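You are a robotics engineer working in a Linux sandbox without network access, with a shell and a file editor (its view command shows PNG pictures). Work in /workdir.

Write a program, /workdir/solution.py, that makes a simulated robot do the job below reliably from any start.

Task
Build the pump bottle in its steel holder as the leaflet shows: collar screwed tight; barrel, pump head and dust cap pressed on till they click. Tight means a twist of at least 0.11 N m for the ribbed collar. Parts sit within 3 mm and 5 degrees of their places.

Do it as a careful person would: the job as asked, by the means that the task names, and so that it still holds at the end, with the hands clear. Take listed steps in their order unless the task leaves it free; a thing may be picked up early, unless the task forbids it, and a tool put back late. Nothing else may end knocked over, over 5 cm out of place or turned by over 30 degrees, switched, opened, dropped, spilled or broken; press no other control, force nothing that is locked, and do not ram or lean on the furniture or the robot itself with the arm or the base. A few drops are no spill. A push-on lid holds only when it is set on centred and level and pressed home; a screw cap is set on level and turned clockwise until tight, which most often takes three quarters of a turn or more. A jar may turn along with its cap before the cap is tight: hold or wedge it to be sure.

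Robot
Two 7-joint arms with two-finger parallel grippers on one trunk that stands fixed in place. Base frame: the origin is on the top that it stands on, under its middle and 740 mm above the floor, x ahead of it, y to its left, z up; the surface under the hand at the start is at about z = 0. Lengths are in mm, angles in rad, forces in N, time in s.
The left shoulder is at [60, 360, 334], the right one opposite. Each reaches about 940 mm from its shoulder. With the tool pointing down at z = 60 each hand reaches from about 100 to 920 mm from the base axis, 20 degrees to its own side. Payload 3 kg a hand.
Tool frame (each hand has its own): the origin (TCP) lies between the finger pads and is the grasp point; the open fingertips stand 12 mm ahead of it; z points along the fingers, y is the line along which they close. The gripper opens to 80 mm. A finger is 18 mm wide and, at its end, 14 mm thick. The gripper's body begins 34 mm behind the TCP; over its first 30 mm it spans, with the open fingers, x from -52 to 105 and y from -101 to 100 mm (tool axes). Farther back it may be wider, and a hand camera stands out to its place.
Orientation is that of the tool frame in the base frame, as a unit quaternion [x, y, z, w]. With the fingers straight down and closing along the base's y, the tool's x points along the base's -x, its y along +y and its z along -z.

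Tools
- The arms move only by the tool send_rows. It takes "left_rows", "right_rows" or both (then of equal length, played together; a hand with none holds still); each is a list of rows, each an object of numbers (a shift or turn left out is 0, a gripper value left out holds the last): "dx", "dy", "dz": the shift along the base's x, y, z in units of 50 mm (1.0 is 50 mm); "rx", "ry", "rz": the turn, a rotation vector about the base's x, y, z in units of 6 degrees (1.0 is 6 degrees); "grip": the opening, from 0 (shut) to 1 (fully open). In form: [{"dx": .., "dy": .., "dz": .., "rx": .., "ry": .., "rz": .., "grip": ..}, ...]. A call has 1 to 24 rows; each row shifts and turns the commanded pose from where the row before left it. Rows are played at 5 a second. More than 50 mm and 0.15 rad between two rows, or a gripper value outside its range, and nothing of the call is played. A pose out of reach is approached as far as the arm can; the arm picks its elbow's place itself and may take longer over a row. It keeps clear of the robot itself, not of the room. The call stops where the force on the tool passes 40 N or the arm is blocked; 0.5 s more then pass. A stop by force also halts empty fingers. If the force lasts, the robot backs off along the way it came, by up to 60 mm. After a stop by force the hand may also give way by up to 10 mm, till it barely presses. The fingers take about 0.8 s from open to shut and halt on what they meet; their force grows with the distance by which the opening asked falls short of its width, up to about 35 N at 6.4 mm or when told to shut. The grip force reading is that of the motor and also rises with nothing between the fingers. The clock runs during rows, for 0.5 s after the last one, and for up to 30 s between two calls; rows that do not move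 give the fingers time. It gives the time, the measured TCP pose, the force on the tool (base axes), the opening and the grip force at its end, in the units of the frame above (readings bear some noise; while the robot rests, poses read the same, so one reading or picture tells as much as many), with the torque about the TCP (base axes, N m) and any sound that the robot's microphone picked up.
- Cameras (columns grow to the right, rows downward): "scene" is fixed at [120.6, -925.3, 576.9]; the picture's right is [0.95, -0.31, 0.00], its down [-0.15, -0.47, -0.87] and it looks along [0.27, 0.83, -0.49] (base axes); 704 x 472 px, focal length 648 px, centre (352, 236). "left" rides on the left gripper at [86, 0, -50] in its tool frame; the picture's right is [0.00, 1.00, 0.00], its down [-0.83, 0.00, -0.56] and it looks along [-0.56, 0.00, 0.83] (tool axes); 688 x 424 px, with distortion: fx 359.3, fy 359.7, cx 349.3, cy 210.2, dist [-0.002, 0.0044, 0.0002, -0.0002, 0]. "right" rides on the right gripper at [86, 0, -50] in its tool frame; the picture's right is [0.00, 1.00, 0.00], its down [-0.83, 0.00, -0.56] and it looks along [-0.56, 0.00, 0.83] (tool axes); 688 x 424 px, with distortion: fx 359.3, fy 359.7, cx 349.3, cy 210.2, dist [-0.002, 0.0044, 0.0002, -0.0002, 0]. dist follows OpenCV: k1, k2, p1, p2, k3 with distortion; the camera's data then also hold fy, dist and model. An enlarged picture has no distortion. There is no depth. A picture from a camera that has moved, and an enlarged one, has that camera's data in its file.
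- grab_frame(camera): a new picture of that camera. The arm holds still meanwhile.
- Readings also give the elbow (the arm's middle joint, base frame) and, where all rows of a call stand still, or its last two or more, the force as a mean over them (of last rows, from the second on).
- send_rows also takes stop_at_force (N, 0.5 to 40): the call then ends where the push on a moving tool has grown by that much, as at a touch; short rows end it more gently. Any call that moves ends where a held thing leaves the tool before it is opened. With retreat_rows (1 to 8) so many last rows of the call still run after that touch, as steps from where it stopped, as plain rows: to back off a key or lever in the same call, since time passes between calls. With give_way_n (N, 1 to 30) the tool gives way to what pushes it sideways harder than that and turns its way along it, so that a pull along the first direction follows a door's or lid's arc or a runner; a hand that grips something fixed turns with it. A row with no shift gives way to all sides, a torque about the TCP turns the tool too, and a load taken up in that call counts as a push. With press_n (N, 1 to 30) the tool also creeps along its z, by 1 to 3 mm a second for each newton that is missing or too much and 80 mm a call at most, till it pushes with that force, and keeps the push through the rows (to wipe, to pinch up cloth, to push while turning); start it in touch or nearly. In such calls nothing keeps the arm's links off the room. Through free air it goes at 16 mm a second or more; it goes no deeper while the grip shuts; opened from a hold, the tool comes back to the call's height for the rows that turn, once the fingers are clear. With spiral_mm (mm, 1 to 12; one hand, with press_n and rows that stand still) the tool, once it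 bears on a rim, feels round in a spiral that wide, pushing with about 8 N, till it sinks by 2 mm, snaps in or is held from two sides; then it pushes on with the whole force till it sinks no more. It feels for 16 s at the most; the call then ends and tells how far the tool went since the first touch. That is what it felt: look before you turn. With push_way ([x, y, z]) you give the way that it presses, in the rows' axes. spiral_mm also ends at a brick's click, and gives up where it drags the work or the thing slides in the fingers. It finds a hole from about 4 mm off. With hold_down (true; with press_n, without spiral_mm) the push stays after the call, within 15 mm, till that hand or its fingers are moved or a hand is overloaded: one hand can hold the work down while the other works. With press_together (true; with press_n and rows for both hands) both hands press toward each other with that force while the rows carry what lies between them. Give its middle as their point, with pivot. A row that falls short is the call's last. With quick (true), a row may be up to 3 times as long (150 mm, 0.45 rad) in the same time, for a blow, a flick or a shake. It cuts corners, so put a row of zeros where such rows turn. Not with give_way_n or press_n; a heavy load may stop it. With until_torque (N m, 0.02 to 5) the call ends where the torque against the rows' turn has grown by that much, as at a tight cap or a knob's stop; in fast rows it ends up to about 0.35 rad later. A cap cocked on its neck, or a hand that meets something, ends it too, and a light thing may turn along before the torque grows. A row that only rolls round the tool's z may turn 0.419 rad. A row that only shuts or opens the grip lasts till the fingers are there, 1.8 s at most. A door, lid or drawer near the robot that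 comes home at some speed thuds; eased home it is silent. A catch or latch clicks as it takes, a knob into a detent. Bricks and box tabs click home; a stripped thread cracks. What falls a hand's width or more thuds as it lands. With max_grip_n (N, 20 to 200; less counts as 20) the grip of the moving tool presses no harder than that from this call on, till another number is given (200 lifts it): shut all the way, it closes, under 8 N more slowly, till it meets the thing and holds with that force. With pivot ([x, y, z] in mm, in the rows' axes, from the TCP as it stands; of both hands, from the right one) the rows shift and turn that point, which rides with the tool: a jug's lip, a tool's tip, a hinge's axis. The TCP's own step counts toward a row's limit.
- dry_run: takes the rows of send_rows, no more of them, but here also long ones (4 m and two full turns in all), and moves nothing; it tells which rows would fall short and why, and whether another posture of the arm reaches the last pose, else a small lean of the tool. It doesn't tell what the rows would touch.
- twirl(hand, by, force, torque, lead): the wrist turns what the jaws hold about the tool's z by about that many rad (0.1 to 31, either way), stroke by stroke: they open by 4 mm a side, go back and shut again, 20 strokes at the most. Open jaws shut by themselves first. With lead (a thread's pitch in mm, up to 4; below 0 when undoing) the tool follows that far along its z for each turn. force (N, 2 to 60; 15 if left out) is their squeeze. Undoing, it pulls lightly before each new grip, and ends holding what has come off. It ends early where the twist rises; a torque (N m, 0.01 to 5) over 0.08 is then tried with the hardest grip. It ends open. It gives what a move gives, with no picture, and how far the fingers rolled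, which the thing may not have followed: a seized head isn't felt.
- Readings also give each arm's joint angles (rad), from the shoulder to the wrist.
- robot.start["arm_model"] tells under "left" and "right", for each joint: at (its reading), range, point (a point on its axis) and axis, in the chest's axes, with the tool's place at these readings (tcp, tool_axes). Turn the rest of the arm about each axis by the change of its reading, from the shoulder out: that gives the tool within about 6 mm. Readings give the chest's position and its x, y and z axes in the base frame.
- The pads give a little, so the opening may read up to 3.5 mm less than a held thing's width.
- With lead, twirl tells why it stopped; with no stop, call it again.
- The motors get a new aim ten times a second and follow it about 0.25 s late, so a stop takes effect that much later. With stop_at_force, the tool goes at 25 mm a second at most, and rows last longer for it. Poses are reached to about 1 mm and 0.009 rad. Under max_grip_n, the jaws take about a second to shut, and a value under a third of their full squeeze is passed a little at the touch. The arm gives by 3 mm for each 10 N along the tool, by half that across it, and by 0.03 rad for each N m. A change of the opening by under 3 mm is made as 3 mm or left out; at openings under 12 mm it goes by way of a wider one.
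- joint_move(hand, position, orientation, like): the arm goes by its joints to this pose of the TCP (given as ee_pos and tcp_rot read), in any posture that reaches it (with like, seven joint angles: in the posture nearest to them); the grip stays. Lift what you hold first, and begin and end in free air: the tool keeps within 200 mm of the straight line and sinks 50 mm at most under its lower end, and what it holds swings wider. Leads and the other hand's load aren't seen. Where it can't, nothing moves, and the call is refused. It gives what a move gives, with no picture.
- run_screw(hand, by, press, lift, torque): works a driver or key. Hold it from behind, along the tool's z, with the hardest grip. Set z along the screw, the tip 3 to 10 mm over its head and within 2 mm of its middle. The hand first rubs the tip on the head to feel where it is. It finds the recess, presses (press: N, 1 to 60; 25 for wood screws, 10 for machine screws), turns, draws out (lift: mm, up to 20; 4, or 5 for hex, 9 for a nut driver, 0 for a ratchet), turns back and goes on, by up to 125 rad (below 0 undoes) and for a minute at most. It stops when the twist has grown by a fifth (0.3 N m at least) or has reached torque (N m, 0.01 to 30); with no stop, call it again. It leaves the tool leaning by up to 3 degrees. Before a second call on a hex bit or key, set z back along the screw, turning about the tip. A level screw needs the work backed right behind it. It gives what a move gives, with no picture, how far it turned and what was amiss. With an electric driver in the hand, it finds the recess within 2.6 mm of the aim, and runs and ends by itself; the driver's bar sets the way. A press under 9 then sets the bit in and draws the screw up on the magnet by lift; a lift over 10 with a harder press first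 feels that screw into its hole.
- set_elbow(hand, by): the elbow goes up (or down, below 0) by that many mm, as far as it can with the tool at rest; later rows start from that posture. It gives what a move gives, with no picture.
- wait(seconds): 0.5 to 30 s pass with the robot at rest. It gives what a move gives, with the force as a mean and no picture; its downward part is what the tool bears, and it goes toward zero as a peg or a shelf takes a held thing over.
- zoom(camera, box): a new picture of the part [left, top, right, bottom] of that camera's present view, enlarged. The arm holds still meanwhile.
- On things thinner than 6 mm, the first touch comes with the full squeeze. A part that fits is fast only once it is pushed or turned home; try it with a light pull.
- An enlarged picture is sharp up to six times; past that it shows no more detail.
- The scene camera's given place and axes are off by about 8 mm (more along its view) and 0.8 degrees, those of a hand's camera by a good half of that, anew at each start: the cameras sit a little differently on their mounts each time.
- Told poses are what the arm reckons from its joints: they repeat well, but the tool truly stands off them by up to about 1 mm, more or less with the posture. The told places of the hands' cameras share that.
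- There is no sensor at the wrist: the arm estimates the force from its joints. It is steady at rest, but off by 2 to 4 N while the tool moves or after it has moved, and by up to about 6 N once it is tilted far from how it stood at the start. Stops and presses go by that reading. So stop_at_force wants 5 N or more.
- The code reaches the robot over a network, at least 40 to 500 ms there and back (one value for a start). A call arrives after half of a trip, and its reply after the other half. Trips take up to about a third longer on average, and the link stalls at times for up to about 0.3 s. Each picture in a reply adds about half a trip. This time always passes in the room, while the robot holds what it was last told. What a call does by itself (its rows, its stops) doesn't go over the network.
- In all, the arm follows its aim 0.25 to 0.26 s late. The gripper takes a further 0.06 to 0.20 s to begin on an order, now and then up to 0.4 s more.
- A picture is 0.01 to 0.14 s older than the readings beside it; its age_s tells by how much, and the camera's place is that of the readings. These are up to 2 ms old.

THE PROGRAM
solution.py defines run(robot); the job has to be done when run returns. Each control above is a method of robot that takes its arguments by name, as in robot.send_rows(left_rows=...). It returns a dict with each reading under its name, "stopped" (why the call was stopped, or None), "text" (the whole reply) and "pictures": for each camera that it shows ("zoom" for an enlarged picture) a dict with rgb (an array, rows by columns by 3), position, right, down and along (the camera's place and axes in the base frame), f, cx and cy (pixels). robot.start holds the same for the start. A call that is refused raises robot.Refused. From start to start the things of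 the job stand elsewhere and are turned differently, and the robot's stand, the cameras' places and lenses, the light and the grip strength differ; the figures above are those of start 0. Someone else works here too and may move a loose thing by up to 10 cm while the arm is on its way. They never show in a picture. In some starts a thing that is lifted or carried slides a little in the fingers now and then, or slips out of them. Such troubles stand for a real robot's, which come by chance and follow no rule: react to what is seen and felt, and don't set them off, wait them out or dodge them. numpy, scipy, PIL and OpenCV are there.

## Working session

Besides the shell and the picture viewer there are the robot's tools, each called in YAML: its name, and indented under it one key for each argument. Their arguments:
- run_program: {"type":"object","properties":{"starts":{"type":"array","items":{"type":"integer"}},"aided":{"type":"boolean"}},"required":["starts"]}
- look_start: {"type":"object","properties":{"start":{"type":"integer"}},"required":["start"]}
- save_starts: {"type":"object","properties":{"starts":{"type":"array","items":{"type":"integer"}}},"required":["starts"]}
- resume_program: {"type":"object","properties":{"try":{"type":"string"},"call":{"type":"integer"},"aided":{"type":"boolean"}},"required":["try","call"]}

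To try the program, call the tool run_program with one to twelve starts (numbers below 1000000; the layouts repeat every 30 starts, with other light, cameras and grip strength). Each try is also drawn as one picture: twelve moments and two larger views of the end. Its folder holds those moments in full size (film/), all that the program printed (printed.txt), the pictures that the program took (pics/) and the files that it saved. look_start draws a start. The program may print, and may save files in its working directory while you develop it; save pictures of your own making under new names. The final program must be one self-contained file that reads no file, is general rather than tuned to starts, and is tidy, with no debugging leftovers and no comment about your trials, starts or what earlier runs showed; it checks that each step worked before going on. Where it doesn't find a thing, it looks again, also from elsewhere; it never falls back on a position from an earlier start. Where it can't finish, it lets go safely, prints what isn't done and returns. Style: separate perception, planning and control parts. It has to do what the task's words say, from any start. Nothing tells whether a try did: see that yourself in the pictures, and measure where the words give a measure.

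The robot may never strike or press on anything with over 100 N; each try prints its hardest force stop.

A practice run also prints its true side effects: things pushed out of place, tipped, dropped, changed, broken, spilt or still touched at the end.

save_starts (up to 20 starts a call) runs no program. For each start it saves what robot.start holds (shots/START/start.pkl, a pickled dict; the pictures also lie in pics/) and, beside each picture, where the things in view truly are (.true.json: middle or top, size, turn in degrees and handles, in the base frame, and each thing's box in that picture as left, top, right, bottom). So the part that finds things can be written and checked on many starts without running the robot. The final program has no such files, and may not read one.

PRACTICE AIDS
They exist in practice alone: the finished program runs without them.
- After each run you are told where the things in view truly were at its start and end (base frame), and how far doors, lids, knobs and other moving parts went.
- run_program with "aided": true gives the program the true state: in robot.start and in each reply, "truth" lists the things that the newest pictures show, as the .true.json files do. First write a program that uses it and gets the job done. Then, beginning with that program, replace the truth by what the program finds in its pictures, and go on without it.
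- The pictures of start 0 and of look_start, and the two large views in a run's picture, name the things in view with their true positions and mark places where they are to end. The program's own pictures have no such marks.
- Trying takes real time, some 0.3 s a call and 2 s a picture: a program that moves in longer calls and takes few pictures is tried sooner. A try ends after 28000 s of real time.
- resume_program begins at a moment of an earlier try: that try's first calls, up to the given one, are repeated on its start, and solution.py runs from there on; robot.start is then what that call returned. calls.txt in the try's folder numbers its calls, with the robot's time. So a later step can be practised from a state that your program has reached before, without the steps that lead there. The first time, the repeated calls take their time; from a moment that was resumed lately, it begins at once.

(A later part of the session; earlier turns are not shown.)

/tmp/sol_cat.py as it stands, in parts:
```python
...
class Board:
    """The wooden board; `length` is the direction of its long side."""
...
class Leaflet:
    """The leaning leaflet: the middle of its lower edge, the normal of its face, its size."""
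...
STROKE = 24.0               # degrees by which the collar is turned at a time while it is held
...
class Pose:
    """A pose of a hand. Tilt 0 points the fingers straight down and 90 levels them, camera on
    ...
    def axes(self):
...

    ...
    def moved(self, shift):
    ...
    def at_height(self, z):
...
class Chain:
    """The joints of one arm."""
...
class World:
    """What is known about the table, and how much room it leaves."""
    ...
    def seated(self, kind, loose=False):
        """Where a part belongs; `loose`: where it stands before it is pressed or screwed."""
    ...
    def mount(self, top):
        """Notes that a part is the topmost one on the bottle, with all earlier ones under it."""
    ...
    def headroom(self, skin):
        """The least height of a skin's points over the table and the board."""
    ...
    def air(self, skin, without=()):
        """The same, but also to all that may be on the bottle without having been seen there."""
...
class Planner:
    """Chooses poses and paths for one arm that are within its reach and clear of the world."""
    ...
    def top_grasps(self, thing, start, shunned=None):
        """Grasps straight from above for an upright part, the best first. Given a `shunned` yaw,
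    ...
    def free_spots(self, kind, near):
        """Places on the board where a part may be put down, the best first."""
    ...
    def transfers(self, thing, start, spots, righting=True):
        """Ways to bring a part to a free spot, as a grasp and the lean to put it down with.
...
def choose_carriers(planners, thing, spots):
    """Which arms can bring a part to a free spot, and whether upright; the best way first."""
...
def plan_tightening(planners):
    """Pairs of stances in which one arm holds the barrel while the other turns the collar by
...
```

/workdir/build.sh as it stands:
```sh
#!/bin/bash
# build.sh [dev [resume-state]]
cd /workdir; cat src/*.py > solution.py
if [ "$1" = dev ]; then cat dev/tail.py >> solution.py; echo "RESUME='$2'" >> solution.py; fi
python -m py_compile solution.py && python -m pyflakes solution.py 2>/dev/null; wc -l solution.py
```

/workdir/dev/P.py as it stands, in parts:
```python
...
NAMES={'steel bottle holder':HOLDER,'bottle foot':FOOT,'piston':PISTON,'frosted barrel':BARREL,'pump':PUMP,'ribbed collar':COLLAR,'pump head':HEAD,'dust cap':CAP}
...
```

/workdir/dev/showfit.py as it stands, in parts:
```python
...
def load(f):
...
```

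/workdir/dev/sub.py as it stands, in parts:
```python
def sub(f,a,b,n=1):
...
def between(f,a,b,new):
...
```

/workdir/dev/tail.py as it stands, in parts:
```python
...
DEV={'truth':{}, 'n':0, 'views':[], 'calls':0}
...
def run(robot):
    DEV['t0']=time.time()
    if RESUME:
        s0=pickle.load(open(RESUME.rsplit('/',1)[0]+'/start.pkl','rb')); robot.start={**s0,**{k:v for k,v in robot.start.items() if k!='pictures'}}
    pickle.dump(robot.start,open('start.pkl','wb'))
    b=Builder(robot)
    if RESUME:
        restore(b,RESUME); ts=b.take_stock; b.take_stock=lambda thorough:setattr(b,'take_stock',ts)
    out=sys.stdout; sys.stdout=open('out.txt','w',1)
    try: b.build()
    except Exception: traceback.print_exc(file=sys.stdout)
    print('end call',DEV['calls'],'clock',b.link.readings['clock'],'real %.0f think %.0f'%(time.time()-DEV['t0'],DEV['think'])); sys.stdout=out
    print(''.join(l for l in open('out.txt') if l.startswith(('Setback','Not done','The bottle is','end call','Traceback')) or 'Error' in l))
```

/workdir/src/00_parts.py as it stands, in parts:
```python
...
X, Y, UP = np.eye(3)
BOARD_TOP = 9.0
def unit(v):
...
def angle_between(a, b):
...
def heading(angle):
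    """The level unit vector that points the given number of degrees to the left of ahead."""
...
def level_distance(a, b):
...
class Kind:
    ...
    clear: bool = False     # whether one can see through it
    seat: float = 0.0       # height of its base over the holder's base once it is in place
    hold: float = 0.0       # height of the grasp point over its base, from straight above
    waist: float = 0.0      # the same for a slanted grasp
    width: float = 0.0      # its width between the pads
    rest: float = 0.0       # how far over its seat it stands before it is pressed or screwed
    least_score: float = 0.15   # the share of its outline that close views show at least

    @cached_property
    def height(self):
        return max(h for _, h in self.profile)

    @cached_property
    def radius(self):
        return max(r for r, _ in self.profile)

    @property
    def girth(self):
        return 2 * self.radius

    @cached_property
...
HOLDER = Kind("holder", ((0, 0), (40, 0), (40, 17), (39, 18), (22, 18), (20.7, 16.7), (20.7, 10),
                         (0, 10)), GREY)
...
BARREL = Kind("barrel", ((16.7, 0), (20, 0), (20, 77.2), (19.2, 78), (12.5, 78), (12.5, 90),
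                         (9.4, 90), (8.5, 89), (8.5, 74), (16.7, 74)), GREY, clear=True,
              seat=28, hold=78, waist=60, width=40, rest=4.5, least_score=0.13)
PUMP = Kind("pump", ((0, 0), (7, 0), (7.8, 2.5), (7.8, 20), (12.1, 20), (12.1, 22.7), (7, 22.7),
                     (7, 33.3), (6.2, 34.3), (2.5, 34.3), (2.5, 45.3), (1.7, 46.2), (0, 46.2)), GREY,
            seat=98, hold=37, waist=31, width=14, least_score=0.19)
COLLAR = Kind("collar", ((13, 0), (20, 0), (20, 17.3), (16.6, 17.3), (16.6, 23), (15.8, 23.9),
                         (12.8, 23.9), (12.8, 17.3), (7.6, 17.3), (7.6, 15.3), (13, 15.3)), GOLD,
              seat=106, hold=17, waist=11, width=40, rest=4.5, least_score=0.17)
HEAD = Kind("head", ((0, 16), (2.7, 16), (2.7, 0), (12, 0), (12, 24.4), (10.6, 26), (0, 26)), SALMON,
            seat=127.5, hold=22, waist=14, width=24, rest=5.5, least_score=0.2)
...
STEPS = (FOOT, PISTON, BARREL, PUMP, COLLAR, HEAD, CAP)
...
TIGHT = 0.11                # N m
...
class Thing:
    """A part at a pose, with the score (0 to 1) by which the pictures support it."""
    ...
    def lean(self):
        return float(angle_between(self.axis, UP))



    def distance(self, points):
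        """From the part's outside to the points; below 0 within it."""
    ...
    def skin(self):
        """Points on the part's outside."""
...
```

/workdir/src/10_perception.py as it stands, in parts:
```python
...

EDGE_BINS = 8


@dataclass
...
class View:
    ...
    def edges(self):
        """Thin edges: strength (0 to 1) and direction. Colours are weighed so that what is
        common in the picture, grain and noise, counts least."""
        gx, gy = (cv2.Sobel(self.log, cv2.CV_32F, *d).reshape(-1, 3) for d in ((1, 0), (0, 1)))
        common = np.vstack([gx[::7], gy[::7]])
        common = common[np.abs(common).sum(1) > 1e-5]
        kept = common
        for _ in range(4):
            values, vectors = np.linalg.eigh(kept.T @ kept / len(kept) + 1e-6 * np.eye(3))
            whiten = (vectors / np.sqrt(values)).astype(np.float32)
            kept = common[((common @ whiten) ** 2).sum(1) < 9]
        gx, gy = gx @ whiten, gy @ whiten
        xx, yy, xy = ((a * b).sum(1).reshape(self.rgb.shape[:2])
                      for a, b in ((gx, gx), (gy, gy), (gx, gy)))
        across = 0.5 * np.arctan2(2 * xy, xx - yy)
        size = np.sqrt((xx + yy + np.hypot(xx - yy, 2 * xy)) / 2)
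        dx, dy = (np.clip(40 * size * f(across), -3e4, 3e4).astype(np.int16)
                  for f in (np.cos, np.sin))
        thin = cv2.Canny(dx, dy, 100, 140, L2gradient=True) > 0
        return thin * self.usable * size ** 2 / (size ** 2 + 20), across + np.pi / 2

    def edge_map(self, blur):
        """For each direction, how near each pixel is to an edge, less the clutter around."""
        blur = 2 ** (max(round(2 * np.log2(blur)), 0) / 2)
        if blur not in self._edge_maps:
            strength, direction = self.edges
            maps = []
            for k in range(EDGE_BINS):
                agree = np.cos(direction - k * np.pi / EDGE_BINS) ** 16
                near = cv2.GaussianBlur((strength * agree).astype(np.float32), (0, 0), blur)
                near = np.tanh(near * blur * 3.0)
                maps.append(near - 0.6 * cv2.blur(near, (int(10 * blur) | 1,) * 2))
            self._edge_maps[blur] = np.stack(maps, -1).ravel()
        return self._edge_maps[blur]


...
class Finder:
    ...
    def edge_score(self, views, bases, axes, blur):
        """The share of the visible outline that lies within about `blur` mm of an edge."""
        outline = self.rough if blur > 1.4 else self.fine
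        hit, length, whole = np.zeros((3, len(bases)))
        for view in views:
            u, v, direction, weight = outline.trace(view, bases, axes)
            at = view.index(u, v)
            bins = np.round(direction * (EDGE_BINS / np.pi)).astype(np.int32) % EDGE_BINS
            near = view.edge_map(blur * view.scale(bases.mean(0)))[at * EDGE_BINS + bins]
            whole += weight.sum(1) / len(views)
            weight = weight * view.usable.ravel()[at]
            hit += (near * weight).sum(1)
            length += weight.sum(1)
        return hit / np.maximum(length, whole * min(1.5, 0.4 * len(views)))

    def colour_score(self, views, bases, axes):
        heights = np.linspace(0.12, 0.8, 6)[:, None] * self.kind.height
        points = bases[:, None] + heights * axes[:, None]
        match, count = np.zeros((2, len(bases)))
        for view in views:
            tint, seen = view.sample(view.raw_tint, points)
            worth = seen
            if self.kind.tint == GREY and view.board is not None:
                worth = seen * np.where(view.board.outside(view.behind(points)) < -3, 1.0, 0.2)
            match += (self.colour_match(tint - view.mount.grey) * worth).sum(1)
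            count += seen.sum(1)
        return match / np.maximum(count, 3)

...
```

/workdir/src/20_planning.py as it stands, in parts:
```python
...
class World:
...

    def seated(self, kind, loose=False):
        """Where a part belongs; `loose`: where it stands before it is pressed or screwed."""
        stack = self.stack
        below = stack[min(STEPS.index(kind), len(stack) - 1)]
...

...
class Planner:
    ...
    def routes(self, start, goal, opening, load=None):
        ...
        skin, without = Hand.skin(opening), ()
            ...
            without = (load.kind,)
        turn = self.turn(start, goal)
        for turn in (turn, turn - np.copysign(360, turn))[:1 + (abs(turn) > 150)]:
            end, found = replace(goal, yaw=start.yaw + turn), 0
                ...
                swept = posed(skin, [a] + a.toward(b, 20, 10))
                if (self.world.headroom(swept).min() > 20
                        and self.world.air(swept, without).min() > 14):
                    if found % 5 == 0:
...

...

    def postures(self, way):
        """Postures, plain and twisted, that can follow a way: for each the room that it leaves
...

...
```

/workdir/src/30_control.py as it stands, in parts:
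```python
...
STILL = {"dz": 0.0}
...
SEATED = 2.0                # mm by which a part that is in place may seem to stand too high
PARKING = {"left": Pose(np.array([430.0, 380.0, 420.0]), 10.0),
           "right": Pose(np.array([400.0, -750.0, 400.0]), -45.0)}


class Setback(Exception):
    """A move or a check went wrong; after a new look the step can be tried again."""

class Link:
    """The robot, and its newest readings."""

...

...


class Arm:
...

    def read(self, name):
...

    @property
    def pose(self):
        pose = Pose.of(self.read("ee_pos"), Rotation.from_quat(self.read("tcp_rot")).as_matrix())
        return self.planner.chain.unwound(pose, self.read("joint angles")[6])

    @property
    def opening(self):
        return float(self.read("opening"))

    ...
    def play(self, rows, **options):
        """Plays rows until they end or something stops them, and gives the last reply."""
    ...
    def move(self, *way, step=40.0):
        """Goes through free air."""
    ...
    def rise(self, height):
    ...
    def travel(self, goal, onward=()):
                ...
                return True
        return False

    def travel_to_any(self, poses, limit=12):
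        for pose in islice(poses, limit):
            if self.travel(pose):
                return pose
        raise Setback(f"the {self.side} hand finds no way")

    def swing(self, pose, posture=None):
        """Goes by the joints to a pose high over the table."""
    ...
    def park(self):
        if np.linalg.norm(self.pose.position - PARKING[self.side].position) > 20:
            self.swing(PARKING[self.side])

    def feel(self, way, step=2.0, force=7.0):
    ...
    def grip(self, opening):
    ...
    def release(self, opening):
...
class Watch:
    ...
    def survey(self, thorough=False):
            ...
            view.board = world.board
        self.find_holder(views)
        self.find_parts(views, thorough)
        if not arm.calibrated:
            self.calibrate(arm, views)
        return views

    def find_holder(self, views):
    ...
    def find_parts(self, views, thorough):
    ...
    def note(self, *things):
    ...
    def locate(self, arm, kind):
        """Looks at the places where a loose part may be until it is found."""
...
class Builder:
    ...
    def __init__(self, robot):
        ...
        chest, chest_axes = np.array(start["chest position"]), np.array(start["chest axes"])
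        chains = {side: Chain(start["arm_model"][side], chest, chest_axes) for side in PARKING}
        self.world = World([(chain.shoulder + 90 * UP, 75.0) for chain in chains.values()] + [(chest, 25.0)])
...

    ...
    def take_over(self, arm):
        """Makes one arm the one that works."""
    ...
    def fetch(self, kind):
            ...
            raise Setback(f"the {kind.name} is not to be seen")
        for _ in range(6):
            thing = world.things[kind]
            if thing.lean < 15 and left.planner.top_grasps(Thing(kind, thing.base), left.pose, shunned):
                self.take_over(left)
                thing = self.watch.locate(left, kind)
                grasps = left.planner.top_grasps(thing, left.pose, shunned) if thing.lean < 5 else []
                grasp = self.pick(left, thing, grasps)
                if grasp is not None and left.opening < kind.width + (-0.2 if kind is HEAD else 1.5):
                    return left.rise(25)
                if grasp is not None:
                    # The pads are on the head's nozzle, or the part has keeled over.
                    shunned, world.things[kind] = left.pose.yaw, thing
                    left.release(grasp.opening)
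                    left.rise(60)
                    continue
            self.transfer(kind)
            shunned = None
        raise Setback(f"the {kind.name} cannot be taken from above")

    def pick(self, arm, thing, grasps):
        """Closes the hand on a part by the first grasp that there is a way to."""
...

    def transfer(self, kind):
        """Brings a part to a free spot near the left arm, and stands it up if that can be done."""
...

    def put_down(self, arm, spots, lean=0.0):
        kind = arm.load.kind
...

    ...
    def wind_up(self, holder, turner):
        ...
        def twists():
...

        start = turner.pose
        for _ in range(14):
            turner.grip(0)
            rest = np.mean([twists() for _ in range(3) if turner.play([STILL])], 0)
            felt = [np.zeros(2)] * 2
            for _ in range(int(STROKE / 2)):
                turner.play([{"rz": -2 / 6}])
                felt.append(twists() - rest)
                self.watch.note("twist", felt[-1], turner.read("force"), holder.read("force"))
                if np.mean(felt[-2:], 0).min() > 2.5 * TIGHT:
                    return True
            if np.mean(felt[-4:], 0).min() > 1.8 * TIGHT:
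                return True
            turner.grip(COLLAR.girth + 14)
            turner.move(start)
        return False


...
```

View /tmp/m.png

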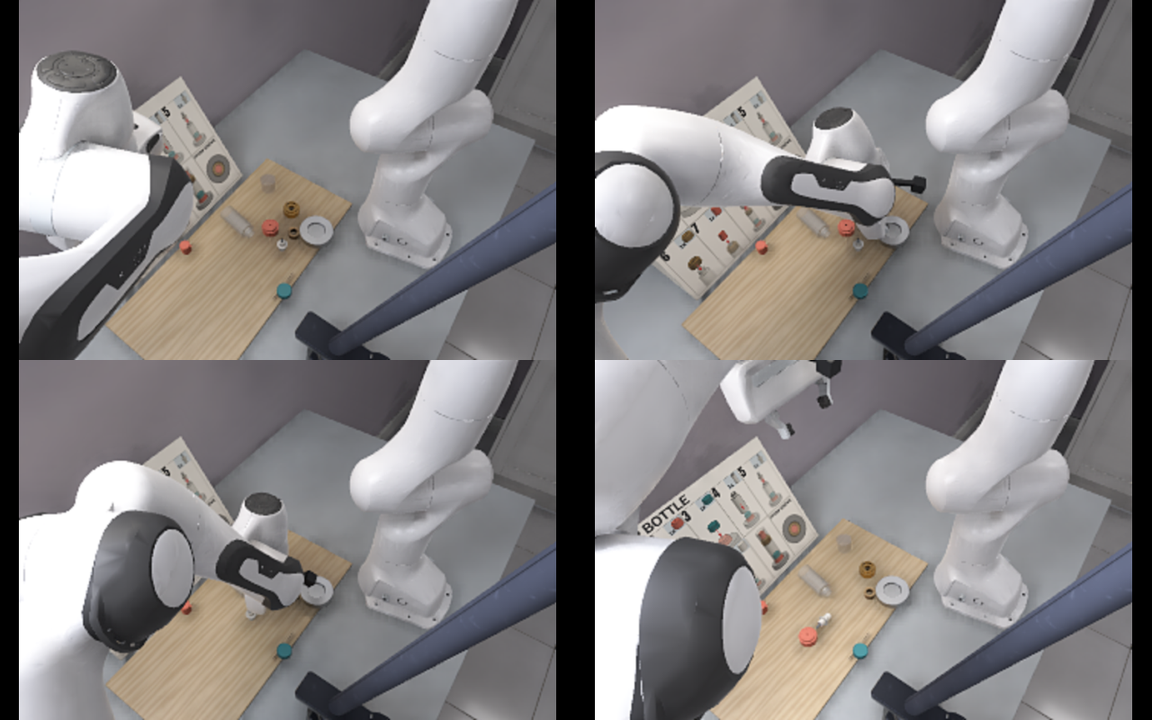

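```bash
cd /workdir; cat runs/029_start2/out.txt | cut -c1-360 | head -20; cat runs/029_start112/out.txt | cut -c1-160 | grep -A60 -- '-- collar'; cat dev/t_plan.py; ls shots | head -50 | tr '\n' ' '
```

```text
   survey [-0.34 -2.17 -3.85] [ 0.36  0.18 -0.15] [-0.03  0.03] hol [ 323 -106   18] l0 s0.48 foo [375   7  23] l0 s0.41 pis [246  29  10] l11 s0.36 col [ 296 -313   20] l1 s0.22 hea [ 498 -244   21] l2 s0.46 rin [ 322 -239   15] l1 s0.22 pum [ 368 -277   31] l1 s0.39 bar [ 487 -112   28] l90 s0.15 cap [ 374 -209   26] l2 s0.29
-- foot call 41 clock 62.9 real 96
   #0 47 examine foot [374.48   7.59   9.  ] d [-0.26  0.56  0.44] l0.0 s0.30 x1.00 err [-0.52  1.59 -0.35]
   #1 51 still foot [374.57   6.7    9.  ] d [ 0.09 -0.9   0.  ] l0.0 s0.49 x0.00 err [-0.43  0.7  -0.35]
   #2 61 still holder [ 323.03 -106.28    9.  ] d [0.15 0.02 0.  ] l0.0 s0.44 x0.00 err [0.03 0.72 0.  ]
   #3 62 load foot [ 321.68 -106.51   80.36] d [-1.4   0.29 -0.04] l0.7 s0.48 x0.45 err [-0.16  0.56  0.01]
    68 gap -0.20000000000001705 [ 0.16 -0.56 -0.2 ]
   #4 76 examine foot [ 322.42 -106.58   18.82] d [-0.46 -0.29 -0.18] l0.0 s0.46 x1.00 err [ 0.42  0.42 -0.53]
The foot is in place.
-- piston call 76 clock 104.3 real 152
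Setback: the piston cannot be reached.
   survey [-0.34 -2.17 -3.85] [ 0.36  0.18 -0.15] [-0.03  0.03] hol [ 323 -106   18] l0 s0.48 pis [246  29  10] l11 s0.36 col [ 296 -313   20] l1 s0.22 hea [ 498 -244   21] l2 s0.46 rin [ 322 -239   15] l1 s0.22 pum [ 368 -277   31] l1 s0.39 bar [ 487 -112   28] l90 s0.15 cap [ 374 -209   26] l2 s0.29 foo [ 322 -107   33] l0 s0.46
Setback: the holder is not to be seen.
   survey [-0.34 -2.17 -3.85] [ 0.36  0.18 -0.15] [-0.03  0.03] hol [ 323 -106   18] l0 s0.48 pis [246  29  10] l11 s0.36 col [ 296 -313   20] l1 s0.22 hea [ 498 -244   21] l2 s0.46 rin [ 322 -239   15] l1 s0.22 pum [ 368 -277   31] l1 s0.39 bar [ 487 -112   28] l90 s0.15 cap [ 374 -209   26] l2 s0.29 foo [ 322 -107   33] l0 s0.46
Setback: the holder is not to be seen.
   survey [-0.34 -2.17 -3.85] [ 0.36  0.18 -0.15] [-0.03  0.03] hol [ 323 -106   18] l0 s0.48 pis [246  29  10] l11 s0.36 col [ 296 -313   20] l1 s0.22 hea [ 498 -244   21] l2 s0.46 rin [ 322 -239   15] l1 s0.22 pum [ 368 -277   31] l1 s0.39 bar [ 487 -112   28] l90 s0.15 cap [ 374 -209   26] l2 s0.29 foo [ 322 -107   33] l0 s0.46
Setback: the holder is not to be seen.
   survey [-0.34 -2.17 -3.85] [ 0.36  0.18 -0.15] [-0.03  0.03] hol [ 323 -106   18] l0 s0.48 pis [246  29  10] l11 s0.36 col [ 296 -313   20] l1 s0.22 hea [ 498 -244   21] l2 s0.46 rin [ 322 -239   15] l1 s0.22 pum [ 368 -277   31] l1 s0.39 bar [ 487 -112   28] l90 s0.15 cap [ 374 -209   26] l2 s0.29 foo [ 322 -107   33] l0 s0.46
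Setback: the holder is not to be seen.
   survey [-0.34 -2.17 -3.85] [ 0.36  0.18 -0.15] [-0.03  0.03] hol [ 323 -106   18] l0 s0.48 pis [246  29  10] l11 s0.36 col [ 296 -313   20] l1 s0.22 hea [ 498 -244   21] l2 s0.46 rin [ 322 -239   15] l1 s0.22 pum [ 368 -277   31] l1 s0.39 bar [ 487 -112   28] l90 s0.15 cap [ 374 -209   26] l2 s0.29 foo [ 322 -107   33] l0 s0.46
-- collar call 231 clock 359.7 real 554
   #22 237 examine collar [ 214.11 -208.21    9.  ] d [-1.04  0.1   0.3 ] l0.0 s0.41 x0.34 err [ 0.11 -0.21 -0.05]
   #23 241 still collar [ 214.44 -207.92    9.  ] d [0.33 0.29 0.  ] l0.0 s0.43 x0.00 err [ 0.44  0.08 -0.05]
   #24 251 still pump [ 248.52 -122.39  107.18] d [-0.06 -0.14  0.  ] l0.0 s0.37 x0.00 err [ 0.52 -0.39  0.28]
   #25 252 load collar [ 249.3  -122.5   206.88] d [0.24 0.09 0.18] l0.2 s0.51 x0.50 err [ 0.35 -0.5   0.83]
    259 gap 0.4027698432462472 [-0.54 -0.61  0.4 ]
    280 stroke 270.0 [ 248.5 -123.8  135.5] [-3.5  3.3 12.8]
    291 stroke 270.0 [ 249.5 -122.9  133.7] [-2.7  2.6 16.2]
    301 stroke 20.0 [ 249.3 -123.3  133.8] [-2.   2.1 15.9]
   #26 310 examine collar [ 248.63 -120.94  115.43] d [ 0.06  1.31 -1.07] l0.0 s0.40 x0.42 err [0.63 0.06 0.38]
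    333 twist [0.06 0.04] [-3.5  0.5  2. ] [ 0.6 -0.4 -0.2]
    334 twist [-0.12  0.1 ] [-3.6 -0.8  1.6] [ 0.9 -0.8 -0.1]
    335 twist [-0.16  0.14] [-3.3  0.   0.8] [ 0.5 -1.2 -0.4]
    336 twist [0.03 0.16] [-3.2  0.8  0.4] [ 1.  -0.8 -0.3]
    337 twist [0.1  0.19] [-2.3  0.1  1.4] [ 0.7 -1.4 -0.1]
    338 twist [-0.04  0.17] [-1.2 -2.8  1.4] [ 1.5 -0.1  0. ]
    339 twist [0.51 0.84] [-3.  -3.6  2.2] [0.8 0.7 0.9]
    340 twist [0.68 0.78] [-1.6 -1.9  0.9] [0.7 0.9 1.3]
   #27 352 examine collar [ 247.66 -121.69  115.52] d [-0.92  0.57 -0.98] l0.0 s0.39 x0.50 err [-0.34 -0.69  0.47]
The collar is in place.
-- head call 352 clock 590.7 real 1146
   #28 358 examine head [336.71 -34.67   9.  ] d [-0.33 -0.23 -0.21] l0.0 s0.55 x0.97 err [-0.29 -1.67  0.  ]
   #29 362 still head [336.81 -34.41   9.  ] d [0.1  0.26 0.  ] l0.0 s0.55 x0.00 err [-0.19 -1.41  0.  ]
   #30 371 still collar [ 248.17 -121.74  115.52] d [ 0.51 -0.05  0.  ] l0.0 s0.45 x0.00 err [ 0.17 -0.74  0.47]
   #31 372 load head [ 247.9  -121.85  207.32] d [0.23 0.01 0.82] l2.0 s0.54 x0.55 err [-0.65 -0.75  1.31]
    382 gap -0.40009187051964545 [ 0.33 -1.03 -0.4 ]
    391 press gap 5.599999999999994
    392 press 14 [ 0.64 -1.21 -0.8 ] [-1.8  2.5 12.7] None
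    393 press 20 [ 0.84 -1.41 -2.2 ] [-3.   1.6 20.5] None
    394 press 25 [ 0.84 -2.51 -5.3 ] [-3.5  3.7 23.6] snap
   #32 402 examine head [ 248.46 -122.4   137.53] d [ 0.8  -0.72 -0.81] l0.0 s0.49 x1.00 err [-0.54 -1.4   0.53]
The head is in place.
-- cap call 402 clock 666.9 real 1286
   #33 408 examine cap [ 270.57 -318.22    9.  ] d [-0.5   1.07  1.  ] l0.0 s0.41 x1.00 err [ 0.57 -0.22  0.  ]
   #34 412 still cap [ 270.63 -318.31    9.  ] d [ 0.06 -0.09  0.  ] l0.0 s0.41 x0.00 err [ 0.63 -0.31  0.  ]
   #35 422 still head [ 248.73 -122.46  137.53] d [ 0.27 -0.06  0.  ] l0.0 s0.50 x0.00 err [-0.27 -1.46  0.53]
   #36 423 load cap [ 248.63 -122.67  216.98] d [-0.26 -0.38  0.38] l0.1 s0.30 x0.30 err [ 0.62  0.37 -0.02]
    432 gap -0.6008722113591602 [ 0.34 -1.18 -0.6 ]
    441 press gap 1.4000000000000057
    442 press 14 [-0.66 -0.6  -0.3 ] [-1.5  2.2 15.5] None
    443 press 20 [-0.76 -1.5  -1.5 ] [-1.8  1.4 21.7] snap
   #37 451 examine cap [ 248.22 -122.03  133.  ] d [-0.24  0.37 -0.33] l0.0 s0.39 x0.50 err [ 0.22 -0.03 -0.  ]
The cap is in place.
The bottle is built.
end call 456 clock 758.1 real 1382 think 78
from P import *
import json
def truth(s):
    T={}
    for c in ['scene','left','right']:
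        for t in json.load(open(f'/workdir/shots/{s}/pics/000_{c}.true.json'))['things']: T[t['name']]=t
    return T
def world(s):
    S=pickle.load(open(f'/workdir/shots/{s}/start.pkl','rb')); T=truth(s)
    ch={h:Chain(S['arm_model'][h],np.array(S['chest position']),np.array(S['chest axes'])) for h in('left','right')}
    W=World([(ch['left'].shoulder,75),(ch['right'].shoulder,75),(np.array([0,0,334.]),25)])
    L=T['pump bottle leaflet']['centre']; B=T['pump kit board']['centre'] if 'pump kit board' in T else [L[0]-242,L[1],0]
    W.board=Board(np.array([B[0],B[1],9.]),Y,np.array([280,135.])); W.leaflet=Leaflet(np.array([L[0]-98,L[1],0.]),unit([-.87,0,.5]),215)
    for n,k in NAMES.items():
        if n not in T: print('missing',n); continue
        t=T[n]; c=np.array(t['centre'],float)
        ax=heading(t['yaw']) if k is BARREL and c[2]<40 else UP
        W.things[k]=Thing(k,c-ax*k.height/2,ax)
        if ax is UP: W.things[k].base[2]=9
    return W,ch
if __name__=='__main__':
  for s in map(int,sys.argv[1:] or range(30)):
    W,ch=world(s); pl=Planner(W,ch['left']); pr=Planner(W,ch['right']); o='%2d'%s; t0=time.time()
    for k in STEPS:
        for rep in range(3):
            if k not in W.things: break
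            th=W.things[k]; st=Pose(th.base+120*UP,-60)
            g=pl.top_grasps(th,st) if th.lean<8 else []
            if g: o+=' %s%d/%.0f'%(k.name[:2],len(g),g[0].merit); break
            sp=pl.free_spots(k,th.middle); opts=[]
            for right in (True,False):
                for n,p in(('L',pl),('R',pr)):
                    tr=next(p.transfers(th,st,sp,right),None)
                    if tr: opts.append((abs(tr[0].pose.tilt)/3-tr[0].merit,n,p,tr))
                if opts: break
            if not opts: o+=' %s NONE'%k.name[:2]; break
            _,n,p,tr=min(opts,key=lambda x:x[0]); ld=Load.of(th,tr[0].pose)
            l=next(p.landings(ld,sp,tr[0].pose,tr[1])); W.things[k]=ld.thing(l)
            o+=' [%s%d>%d l%d m%.0f]'%(n,tr[0].pose.tilt,l.tilt,tr[1],tr[0].merit)
        W.things[k]=W.seated(k); W.built.append(k)
        if k is COLLAR:
            P=plan_tightening({'left':pl,'right':pr}); o+=' H%d'%len(P)+str([(a.side[0],int(a.way[0].yaw),a.way[0].tilt,int(b.way[0].yaw),int(a.merit),int(b.merit)) for a,b in P[:1]]).replace(' ','')
    print(o,'%.0fs'%(time.time()-t0),flush=True)
0 1 10 11 12 13 14 15 16 17 18 19 2 20 21 22 23 24 25 26 27 28 29 3 4 5 6 7 8 9 
```

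```bash
cd /workdir; cat dev/exp1.py; cat runs/030_start16/printed.txt | cut -c1-250; ls runs/030_start16/film; for s in 0 5 12 16 23; do python -c "
import json;d=json.load(open('/workdir/shots/$s/pics/000_scene.json'));print($s,d.get('position'))"; done
```

```text
def run(robot):
    b=Builder(robot); L=b.left; R=b.arms['right']
    for bear,rad,z in ((-49,517,400),(-90,520,420),(-125,520,420),(-90,720,300)):
        p=np.r_[(R.planner.chain.shoulder+rad*heading(bear))[:2],z]
        R.swing(Pose(p,bear)); print('right',bear,rad,R.read('elbow'))
        if bear==-49: L.swing(Pose(np.array([300.,-100,340]),-40))
        for pt in ((180,-223),(210,-190)):
          s=''
          for yaw in range(-180,120,30):
            a=Pose(np.r_[300,-100,230.],yaw); h=Pose(np.r_[pt,230.],yaw)
            rows=L.rows([L.pose.at_height(230),a,h,h.at_height(140),h.at_height(45)],300,90)
            t=b.link.call('dry_run',left_rows=rows)['text']
            import re
            m=re.search(r'row (\d+): (.*?);',t)
            s+=' %d:%s'%(yaw,'ok' if not m else '%d%s'%(int(m.group(1))-len(rows),m.group(2).replace('the arm would meet the ','')[:5]))
          print('  ',pt,s)
right -49 517 [  85.  -390.1  657.8]
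   (180, -223)  -180:-2other -150:-2other -120:-2other -90:-2other -60:-2other -30:-2other 0:-2other 30:-2other 60:-2other 90:-2robot
   (210, -190)  -180:-2other -150:ok -120:ok -90:ok -60:-2other -30:-2other 0:ok 30:ok 60:-2other 90:-2robot
right -90 520 [  57.  -400.7  658. ]
   (180, -223)  -180:-2other -150:-2other -120:ok -90:ok -60:0robot -30:-2other 0:-2other 30:0robot 60:-2other 90:-2robot
   (210, -190)  -180:ok -150:ok -120:ok -90:ok -60:ok -30:ok 0:ok 30:ok 60:ok 90:-2robot
right -125 520 [  34.9 -390.   658. ]
   (180, -223)  -180:ok -150:ok -120:ok -90:ok -60:0robot -30:0robot 0:ok 30:0robot 60:0robot 90:-2robot
   (210, -190)  -180:ok -150:ok -120:ok -90:ok -60:ok -30:ok 0:ok 30:ok 60:ok 90:-2robot
right -90 720 [  61.9 -602.1  553. ]
   (180, -223)  -180:-2other -150:ok -120:ok -90:ok -60:0robot -30:-2other 0:-2other 30:0robot 60:-2other 90:-2robot
   (210, -190)  -180:ok -150:ok -120:ok -90:ok -60:ok -30:ok 0:ok 30:ok 60:ok 90:-2robot
00_0s.png
01_0s.png
02_7s.png
03_7s.png
04_7s.png
05_12s.png
06_12s.png
07_18s.png
08_18s.png
09_18s.png
10_19s.png
11_19s.png
0 [120.6, -925.3, 576.9]
5 [-126.4, 335.9, 814.1]
12 [-36.4, 308.6, 659.6]
16 [-50.0, 222.9, 850.6]
23 [89.8, -798.0, 699.3]
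```

View /workdir/runs/030_start16/film.png

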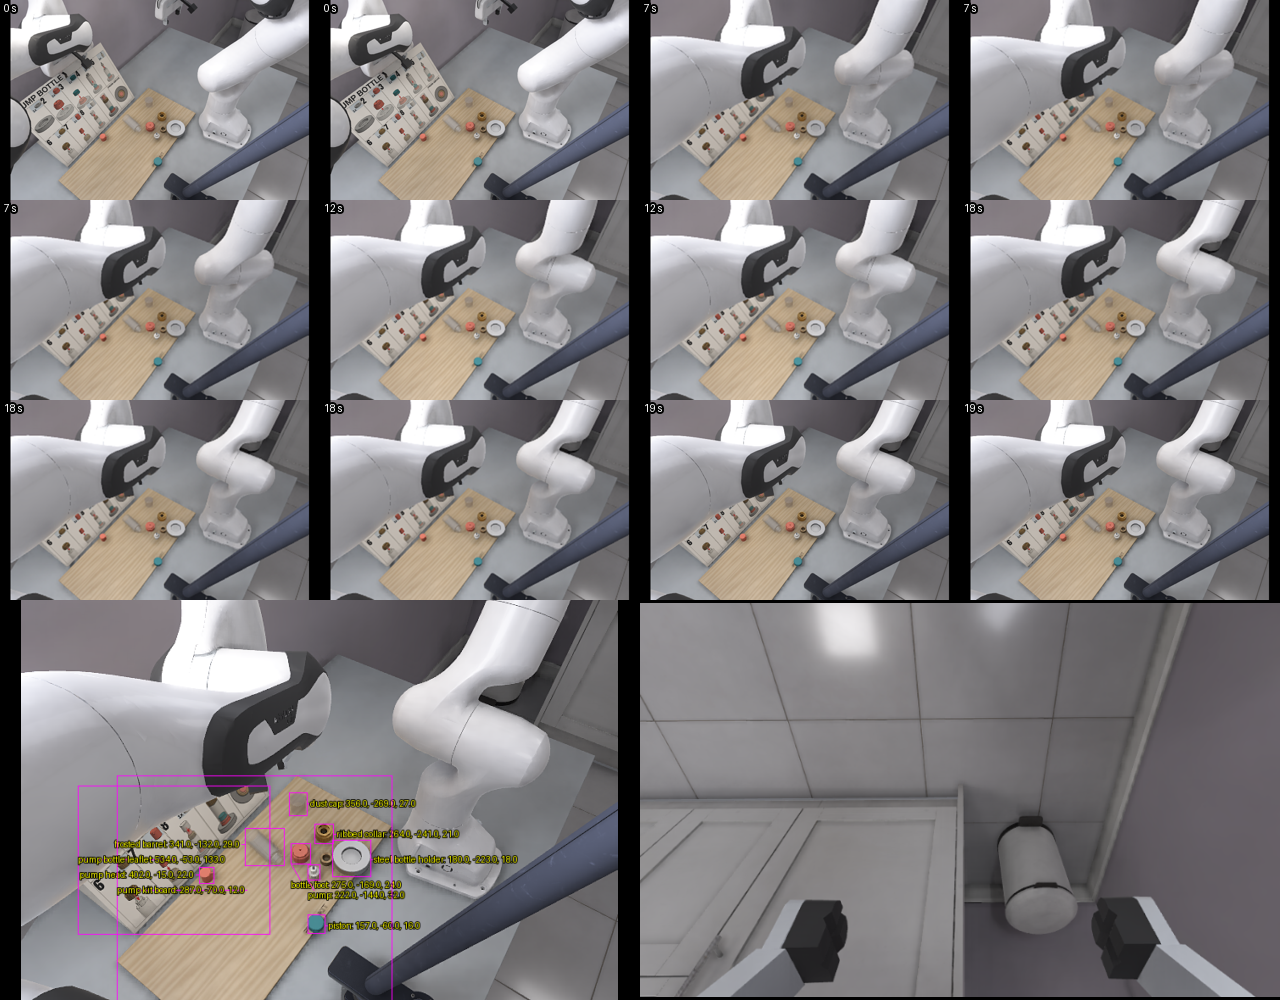

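```bash
cd /workdir; cat dev/P.py | head -20; cat > dev/t_tight.py <<'E'
from P import *
import json
def truth(s):
    T={}
    for c in ['scene','left','right']:
        for t in json.load(open(f'/workdir/shots/{s}/pics/000_{c}.true.json'))['things']: T[t['name']]=t
    return T
def world(s):
    S=pickle.load(open(f'/workdir/shots/{s}/start.pkl','rb')); T=truth(s)
    ch={h:Chain(S['arm_model'][h],np.array(S['chest position']),np.array(S['chest axes'])) for h in('left','right')}
    W=World([(ch['left'].shoulder+90*UP,75),(ch['right'].shoulder+90*UP,75),(np.array([0,0,334.]),25)])
    L=T['pump bottle leaflet']['centre']; B=T['pump kit board']['centre'] if 'pump kit board' in T else [L[0]-242,L[1],0]
    W.board=Board(np.array([B[0],B[1],9.]),Y,np.array([280,135.])); W.leaflet=Leaflet(np.array([L[0]-98,L[1],0.]),unit([-.87,0,.5]),215)
    for n,k in NAMES.items():
        if n not in T: print('missing',n); continue
        t=T[n]; c=np.array(t['centre'],float)
        ax=heading(t['yaw']) if k is BARREL and c[2]<40 else UP
        W.things[k]=Thing(k,c-ax*k.height/2,ax)
        if ax is UP: W.things[k].base[2]=9
    return W,ch
if __name__=='__main__':
  for s in map(int,sys.argv[1:] or range(30)):
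    W,ch=world(s); pl=Planner(W,ch['left']); pr=Planner(W,ch['right']); t0=time.time()
    for k in STEPS[:5]: W.mount(W.seated(k))
    h=W.things[HOLDER].base
    P=plan_tightening({'left':pl,'right':pr})
    print(s,h[:2],'dR %.0f dL %.0f'%(level_distance(h,ch['right'].shoulder),level_distance(h,ch['left'].shoulder)),len(P),str([(a.side[0],int(a.way[0].yaw),a.way[0].tilt,int(b.way[0].yaw),int(a.merit),int(b.merit)) for a,b in P[:3]]).replace(' ',''),'%.0fs'%(time.time()-t0),flush=True)
E
./build.sh; cd dev; (python t_tight.py $(seq 0 14) > /tmp/a.txt & python t_tight.py $(seq 15 29) > /tmp/b.txt; wait); cat /tmp/a.txt /tmp/b.txt
```

```text
import sys,pickle,glob,time
src=''.join(open('/workdir/src/'+f).read() for f in sorted(__import__('os').listdir('/workdir/src')) if f.endswith('.py'))
import types
M=types.ModuleType('sol'); sys.modules['sol']=M; open('/tmp/sol_cat.py','w').write(src); exec(compile(src,'/tmp/sol_cat.py','exec'),M.__dict__)
globals().update({k:v for k,v in M.__dict__.items() if not k.startswith('__')})
np.set_printoptions(precision=2,suppress=True,linewidth=200)
NAMES={'steel bottle holder':HOLDER,'bottle foot':FOOT,'piston':PISTON,'frosted barrel':BARREL,'pump':PUMP,'ribbed collar':COLLAR,'pump head':HEAD,'dust cap':CAP}
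def fingers(state,h):
    P=np.array(state[h+'_ee_pos']); Q=Rotation.from_quat(state[h+'_tcp_rot']).as_matrix(); o=state[h+'_opening']/2; out=[]
    for s in(-1,1):
        out.append(np.array([[x,s*(o+y),z] for x in(-11,11) for y in(-1,16) for z in(-7,14)])@Q.T+P)
        out.append(np.array([[x,s*(o+y),z] for x in(-12,12) for y,z in((6,0),(17,0),(10,-34),(30,-34),(30,-20))])@Q.T+P)
    return out
def draw(view,things,s=1,fd={}):
    im=cv2.resize(view.rgb[:,:,::-1],None,fx=s,fy=s,interpolation=cv2.INTER_CUBIC)
    for t in things:
        F=fd.get(t.kind) or fd.setdefault(t.kind,Finder(t.kind))
        u,v,d,w=F.fine.trace(view,t.base[None],t.axis[None])
        for a,b,c in zip(u[0],v[0],w[0]):
            if c>0 and abs(a)<5000 and abs(b)<5000: cv2.circle(im,(int(((a+.5)*s-.5)*4),int(((b+.5)*s-.5)*4)),3,(0,255,0),-1,cv2.LINE_AA,2)
1919 solution.py
0 [ 380. -191.] dR 362 dL 637 23 [('r',120,-70,-48,33,34),('r',105,-70,-63,33,34),('r',90,-70,-78,30,34)] 5s
1 [ 281. -227.] dR 258 dL 627 7 [('r',120,-70,-48,34,34),('r',105,-70,-63,28,34),('r',120,-70,132,26,34)] 3s
2 [ 323. -107.] dR 365 dL 536 17 [('l',-135,-70,57,33,34),('l',-120,-70,72,33,34),('l',-105,-70,87,32,34)] 4s
3 [ 363. -269.] dR 316 dL 698 12 [('l',-120,-70,72,33,23),('l',-105,-70,87,33,23),('r',-60,-70,-48,13,34)] 3s
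4 [ 316. -143.] dR 335 dL 565 23 [('r',120,-70,-48,33,34),('r',135,-70,-33,33,34),('r',105,-70,-63,30,34)] 5s
5 [278. -15.] dR 408 dL 434 13 [('r',120,-70,-48,33,34),('l',-120,-70,72,33,34),('r',105,-70,-63,29,34)] 5s
6 [ 216. -156.] dR 257 dL 539 7 [('r',135,-70,-33,33,34),('r',150,-70,-18,27,34),('r',135,-70,147,22,34)] 4s
7 [ 289. -202.] dR 278 dL 607 25 [('r',135,-70,-33,31,34),('r',120,-70,-48,28,34),('r',150,-70,-18,27,34)] 5s
8 [316. -58.] dR 396 dL 490 26 [('r',105,-70,-63,33,34),('r',135,-70,-33,33,34),('r',120,-70,-48,33,34)] 6s
missing piston
9 [ 326. -225.] dR 298 dL 643 19 [('l',-135,-70,57,33,23),('r',150,-70,-18,17,34),('l',-120,-70,72,33,23)] 5s
10 [267. -81.] dR 347 dL 487 10 [('r',120,-70,-48,33,34),('l',-120,-70,72,33,32),('l',-90,-70,102,30,32)] 4s
11 [ 283. -242.] dR 252 dL 642 8 [('r',120,-70,-48,34,34),('r',135,-70,-33,31,34),('r',105,-70,-63,29,34)] 4s
12 [ 272. -275.] dR 228 dL 670 8 [('r',120,-70,-48,32,34),('r',105,-70,-63,30,34),('r',120,-70,132,27,34)] 4s
13 [ 282. -297.] dR 231 dL 694 8 [('r',120,-70,-48,29,34),('r',135,-70,-33,28,34),('r',150,-70,-18,28,34)] 4s
missing bottle foot
14 [187. -78.] dR 309 dL 456 19 [('r',150,-70,-18,33,34),('r',135,-70,-33,31,34),('r',150,-70,162,26,34)] 4s
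15 [ 316. -230.] dR 287 dL 643 19 [('r',105,-70,-63,33,34),('r',120,-70,-48,33,34),('r',135,-70,-33,30,34)] 5s
16 [ 180. -223.] dR 182 dL 595 2 [('r',-165,-70,-153,19,30),('r',-150,-70,-138,19,32)] 2s
17 [ 230. -189.] dR 241 dL 575 7 [('r',165,-70,-3,28,34),('r',-180,-70,12,28,34),('r',165,-70,177,26,34)] 4s
18 [ 377. -140.] dR 386 dL 592 25 [('r',120,-70,-48,33,34),('r',105,-70,-63,33,34),('l',-120,-70,72,33,34)] 5s
19 [ 288. -188.] dR 286 dL 593 24 [('r',120,-70,-48,34,34),('r',135,-70,-33,30,34),('r',150,-70,-18,31,34)] 5s
20 [ 233. -206.] dR 231 dL 592 12 [('r',135,-70,-33,32,34),('r',150,-70,-18,29,34),('r',165,-70,-3,28,34)] 4s
21 [ 234. -117.] dR 299 dL 508 26 [('r',150,-70,-18,33,34),('r',165,-70,-3,30,34),('r',150,-70,162,26,34)] 4s
22 [ 247. -120.] dR 304 dL 515 8 [('r',135,-70,-33,33,34),('r',120,-70,-48,29,34),('r',135,-70,147,27,34)] 4s
23 [ 230. -200.] dR 233 dL 585 12 [('r',135,-70,-33,32,34),('r',150,-70,-18,29,34),('r',165,-70,-3,28,34)] 4s
24 [ 283. -122.] dR 326 dL 531 32 [('r',120,-70,-48,33,34),('r',135,-70,-33,30,34),('r',150,-70,-18,25,34)] 5s
25 [ 310. -282.] dR 262 dL 689 13 [('r',105,-70,-63,34,34),('r',120,-70,-48,31,34),('r',90,-70,-78,27,34)] 4s
26 [ 267. -105.] dR 329 dL 509 12 [('r',120,-70,-48,32,34),('l',-120,-70,72,33,28),('l',-105,-70,87,32,28)] 4s
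27 [ 347. -278.] dR 298 dL 700 12 [('r',90,-70,-78,32,34),('r',-75,-70,-63,13,34),('r',-60,-70,-48,13,34)] 4s
28 [ 327. -135.] dR 349 dL 562 20 [('r',135,-70,-33,34,34),('r',120,-70,-48,30,34),('l',-135,-70,57,33,32)] 5s
29 [ 291. -207.] dR 277 dL 612 25 [('r',120,-70,-48,33,34),('r',135,-70,-33,31,34),('r',105,-70,-63,28,34)] 5s
```

```bash
cd /workdir; python - <<'E'
exec(open('dev/sub.py').read())
# memory
sub('v',"""                maps.append(near - 0.6 * cv2.blur(near, (int(10 * blur) | 1,) * 2))
""","""                near -= 0.6 * cv2.blur(near, (int(10 * blur) | 1,) * 2)
                maps.append(np.round(near * EDGE_UNIT).astype(np.int8))
""")
sub('v',"EDGE_BINS = 8\n","EDGE_BINS = 8\nEDGE_UNIT = 120\n")
sub('v',"hit += (near * weight).sum(1)","hit += (near * weight).sum(1) / EDGE_UNIT")
sub('v',"""    @cached_property
    def log(self):
        return cv2.GaussianBlur(np.log(self.rgb.astype(np.float32) + 8), (0, 0), 1.0)

""","")
sub('v',"""        gx, gy = (cv2.Sobel(self.log, cv2.CV_32F,""","""        log = cv2.GaussianBlur(np.log(self.rgb.astype(np.float32) + 8), (0, 0), 1.0)
        gx, gy = (cv2.Sobel(log, cv2.CV_32F,""")
# holder colour
sub('v',"""        heights = np.linspace(0.12, 0.8, 6)[:, None] * self.kind.height
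        points = bases[:, None] + heights * axes[:, None]
        match, count = np.zeros((2, len(bases)))
""","""        heights = np.linspace(0.12, 0.8, 6)[:, None] * self.kind.height
        points = bases[:, None] + heights * axes[:, None]
        if self.kind is HOLDER:
            points = bases[:, None] + [31 * heading(angle) + HOLDER.height * UP for angle in range(0, 360, 45)]
        match, count = np.zeros((2, len(bases)))
""")
# routes stay above any loose part
sub('p',"""    def seated(self, kind, loose=False):""","""    @property
    def skyline(self):
        \"\"\"How high over the board the loose parts reach, any of which may have been moved.\"\"\"
        return max([PUMP.height] + [thing.skin()[:, 2].max() - BOARD_TOP for kind, thing in self.things.items()
                                    if kind not in self.mounted])

    def seated(self, kind, loose=False):""")
sub('p',"""        turn = self.turn(start, goal)
        for turn in (turn,""","""        turn, floor = self.turn(start, goal), self.world.skyline + 10
        for turn in (turn,""")
sub('p',"""                if (self.world.headroom(swept).min() > 20
                        and self.world.air(swept, without).min() > 14):""","""                if self.world.headroom(swept).min() > floor and self.world.air(swept, without).min() > 14:""")
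# parking
sub('c',"""PARKING = {"left": Pose(np.array([430.0, 380.0, 420.0]), 10.0),
           "right": Pose(np.array([400.0, -750.0, 400.0]), -45.0)}

""","""SIDES = ("left", "right")

""")
sub('c',"for side in PARKING}","for side in SIDES}")
sub('c',"""        if np.linalg.norm(self.pose.position - PARKING[self.side].position) > 20:
            self.swing(PARKING[self.side])
""","""        pose = self.planner.parking()
        if np.linalg.norm(self.pose.position - pose.position) > 20:
            self.swing(pose)
""")
sub('p',"""    def postures(self, way):""","""    def parking(self):
        \"\"\"Where the hand waits. The arm turns farther away from a holder that stands close to it.\"\"\"
        shoulder, holder = self.chain.shoulder, self.world.things.get(HOLDER)
        if shoulder[1] > 0:
            angle, distance = 5.0, 370.0
        else:
            angle, distance = -125.0 if holder and level_distance(holder.base, shoulder) < 270 else -49.0, 520.0
        return Pose(shoulder + distance * heading(angle), angle).at_height(420.0)

    def postures(self, way):""")
sub('c',"""        self.find_holder(views)
        self.find_parts(views, thorough)
""","""        self.find_holder(views)
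        self.find_parts(views, thorough)
        self.arms["right"].park()
""")
# look first
sub('c',"""class Link:""","""class NoWay(Setback):
    \"\"\"None of the poses that would do can be reached.\"\"\"


class Link:""")
sub('c',"""raise Setback(f"the {self.side} hand finds no way")""","""raise NoWay(f"the {self.side} hand finds no way")""")
between('c',"        for _ in range(6):\n            thing = world.things[kind]","        raise Setback(f\"the {kind.name} cannot be taken from above\")","""        for _ in range(6):
            self.take_over(left)
            with suppress(NoWay):
                self.watch.locate(left, kind)
            thing = world.things[kind]
            grasp = self.pick(left, thing, left.planner.top_grasps(thing, left.pose, shunned) if thing.lean < 5 else [])
            if grasp is None:
                self.transfer(thing)
                shunned = None
            elif left.opening < kind.width + (-0.2 if kind is HEAD else 1.5):
                return left.rise(25)
            else:
                # The pads are on the head's nozzle, or the part has keeled over.
                shunned, world.things[kind] = left.pose.yaw, thing
                left.release(grasp.opening)
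                left.rise(60)
""")
between('c',"    def transfer(self, kind):","    def put_down(","""    def transfer(self, thing):
        \"\"\"Brings a part to a free spot near the left arm, and stands it up if that can be done.\"\"\"
        spots = self.left.planner.free_spots(thing.kind, thing.middle)
        for side, righting in choose_carriers(self.planners, thing, spots):
            arm = self.arms[side]
            self.take_over(arm)
            seen = thing if arm is self.left else self.watch.locate(arm, thing.kind)
            options = list(islice(arm.planner.transfers(seen, arm.pose, spots, righting), 4))
            grasp = self.pick(arm, seen, [grasp for grasp, _ in options])
            if grasp is not None:
                arm.rise(30)
                return self.put_down(arm, spots, next(lean for g, lean in options if g is grasp))
        raise Setback(f"the {thing.kind.name} cannot be reached")

""")
between('c',"        start = turner.pose\n        for _ in range(14):","        return False\n\n\ndef run","""        start = turner.pose
        for _ in range(14):
            turner.grip(0)
            rest = np.mean([twists() for _ in range(3) if turner.play([STILL])], 0)
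            felt = []
            for _ in range(int(STROKE)):
                turner.play([{"rz": -1 / 6}])
                felt.append(twists() - rest)
                self.watch.note("twist", felt[-1], turner.read("force"), holder.read("force"))
                if (felt[-1] > (2 * TIGHT, 3 * TIGHT)).all():
                    return True
            if np.mean(felt[-6:], 0).min() > 1.8 * TIGHT:
                return True
            turner.grip(COLLAR.girth + 14)
            turner.move(start)
""")
sub('k',"""        return float(angle_between(self.axis, UP))



""","""        return float(angle_between(self.axis, UP))

""")
sub('t',"'real %.0f think %.0f'%(time.time()-DEV['t0'],DEV['think']))","'real %.0f think %.0f rss %d'%(time.time()-DEV['t0'],DEV['think'],__import__('resource').getrusage(0).ru_maxrss/1024))")
E
grep -n "PARKING" src/*.py; ./build.sh dev; sed -n '/def put_down/,/there is no room/p' src/30_control.py
```

```text
2004 solution.py
    def put_down(self, arm, spots, lean=0.0):
        kind = arm.load.kind
        for pose in islice(arm.planner.landings(arm.load, spots, arm.pose, lean), 40):
            thing = arm.load.thing(pose)
            if thing.lean > 45 and not self.left.planner.can_right(thing, spots):
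                continue
            if arm.travel(pose.moved(30 * UP), [pose]):
                arm.move(pose.moved(14 * UP), step=8)
                arm.feel_down(TCP, pose.position[2])
                arm.release(kind.girth + 12)
                if thing.lean < 45:
                    thing = Thing(kind, np.r_[thing.base[:2], BOARD_TOP])
                self.world.things[kind] = thing
                self.watch.candidates.pop(kind, None)
                return arm.rise(max(thing.skin()[:, 2].max() + 35 - arm.pose.position[2], 40))
        raise Setback(f"there is no room to put the {kind.name} down")
```

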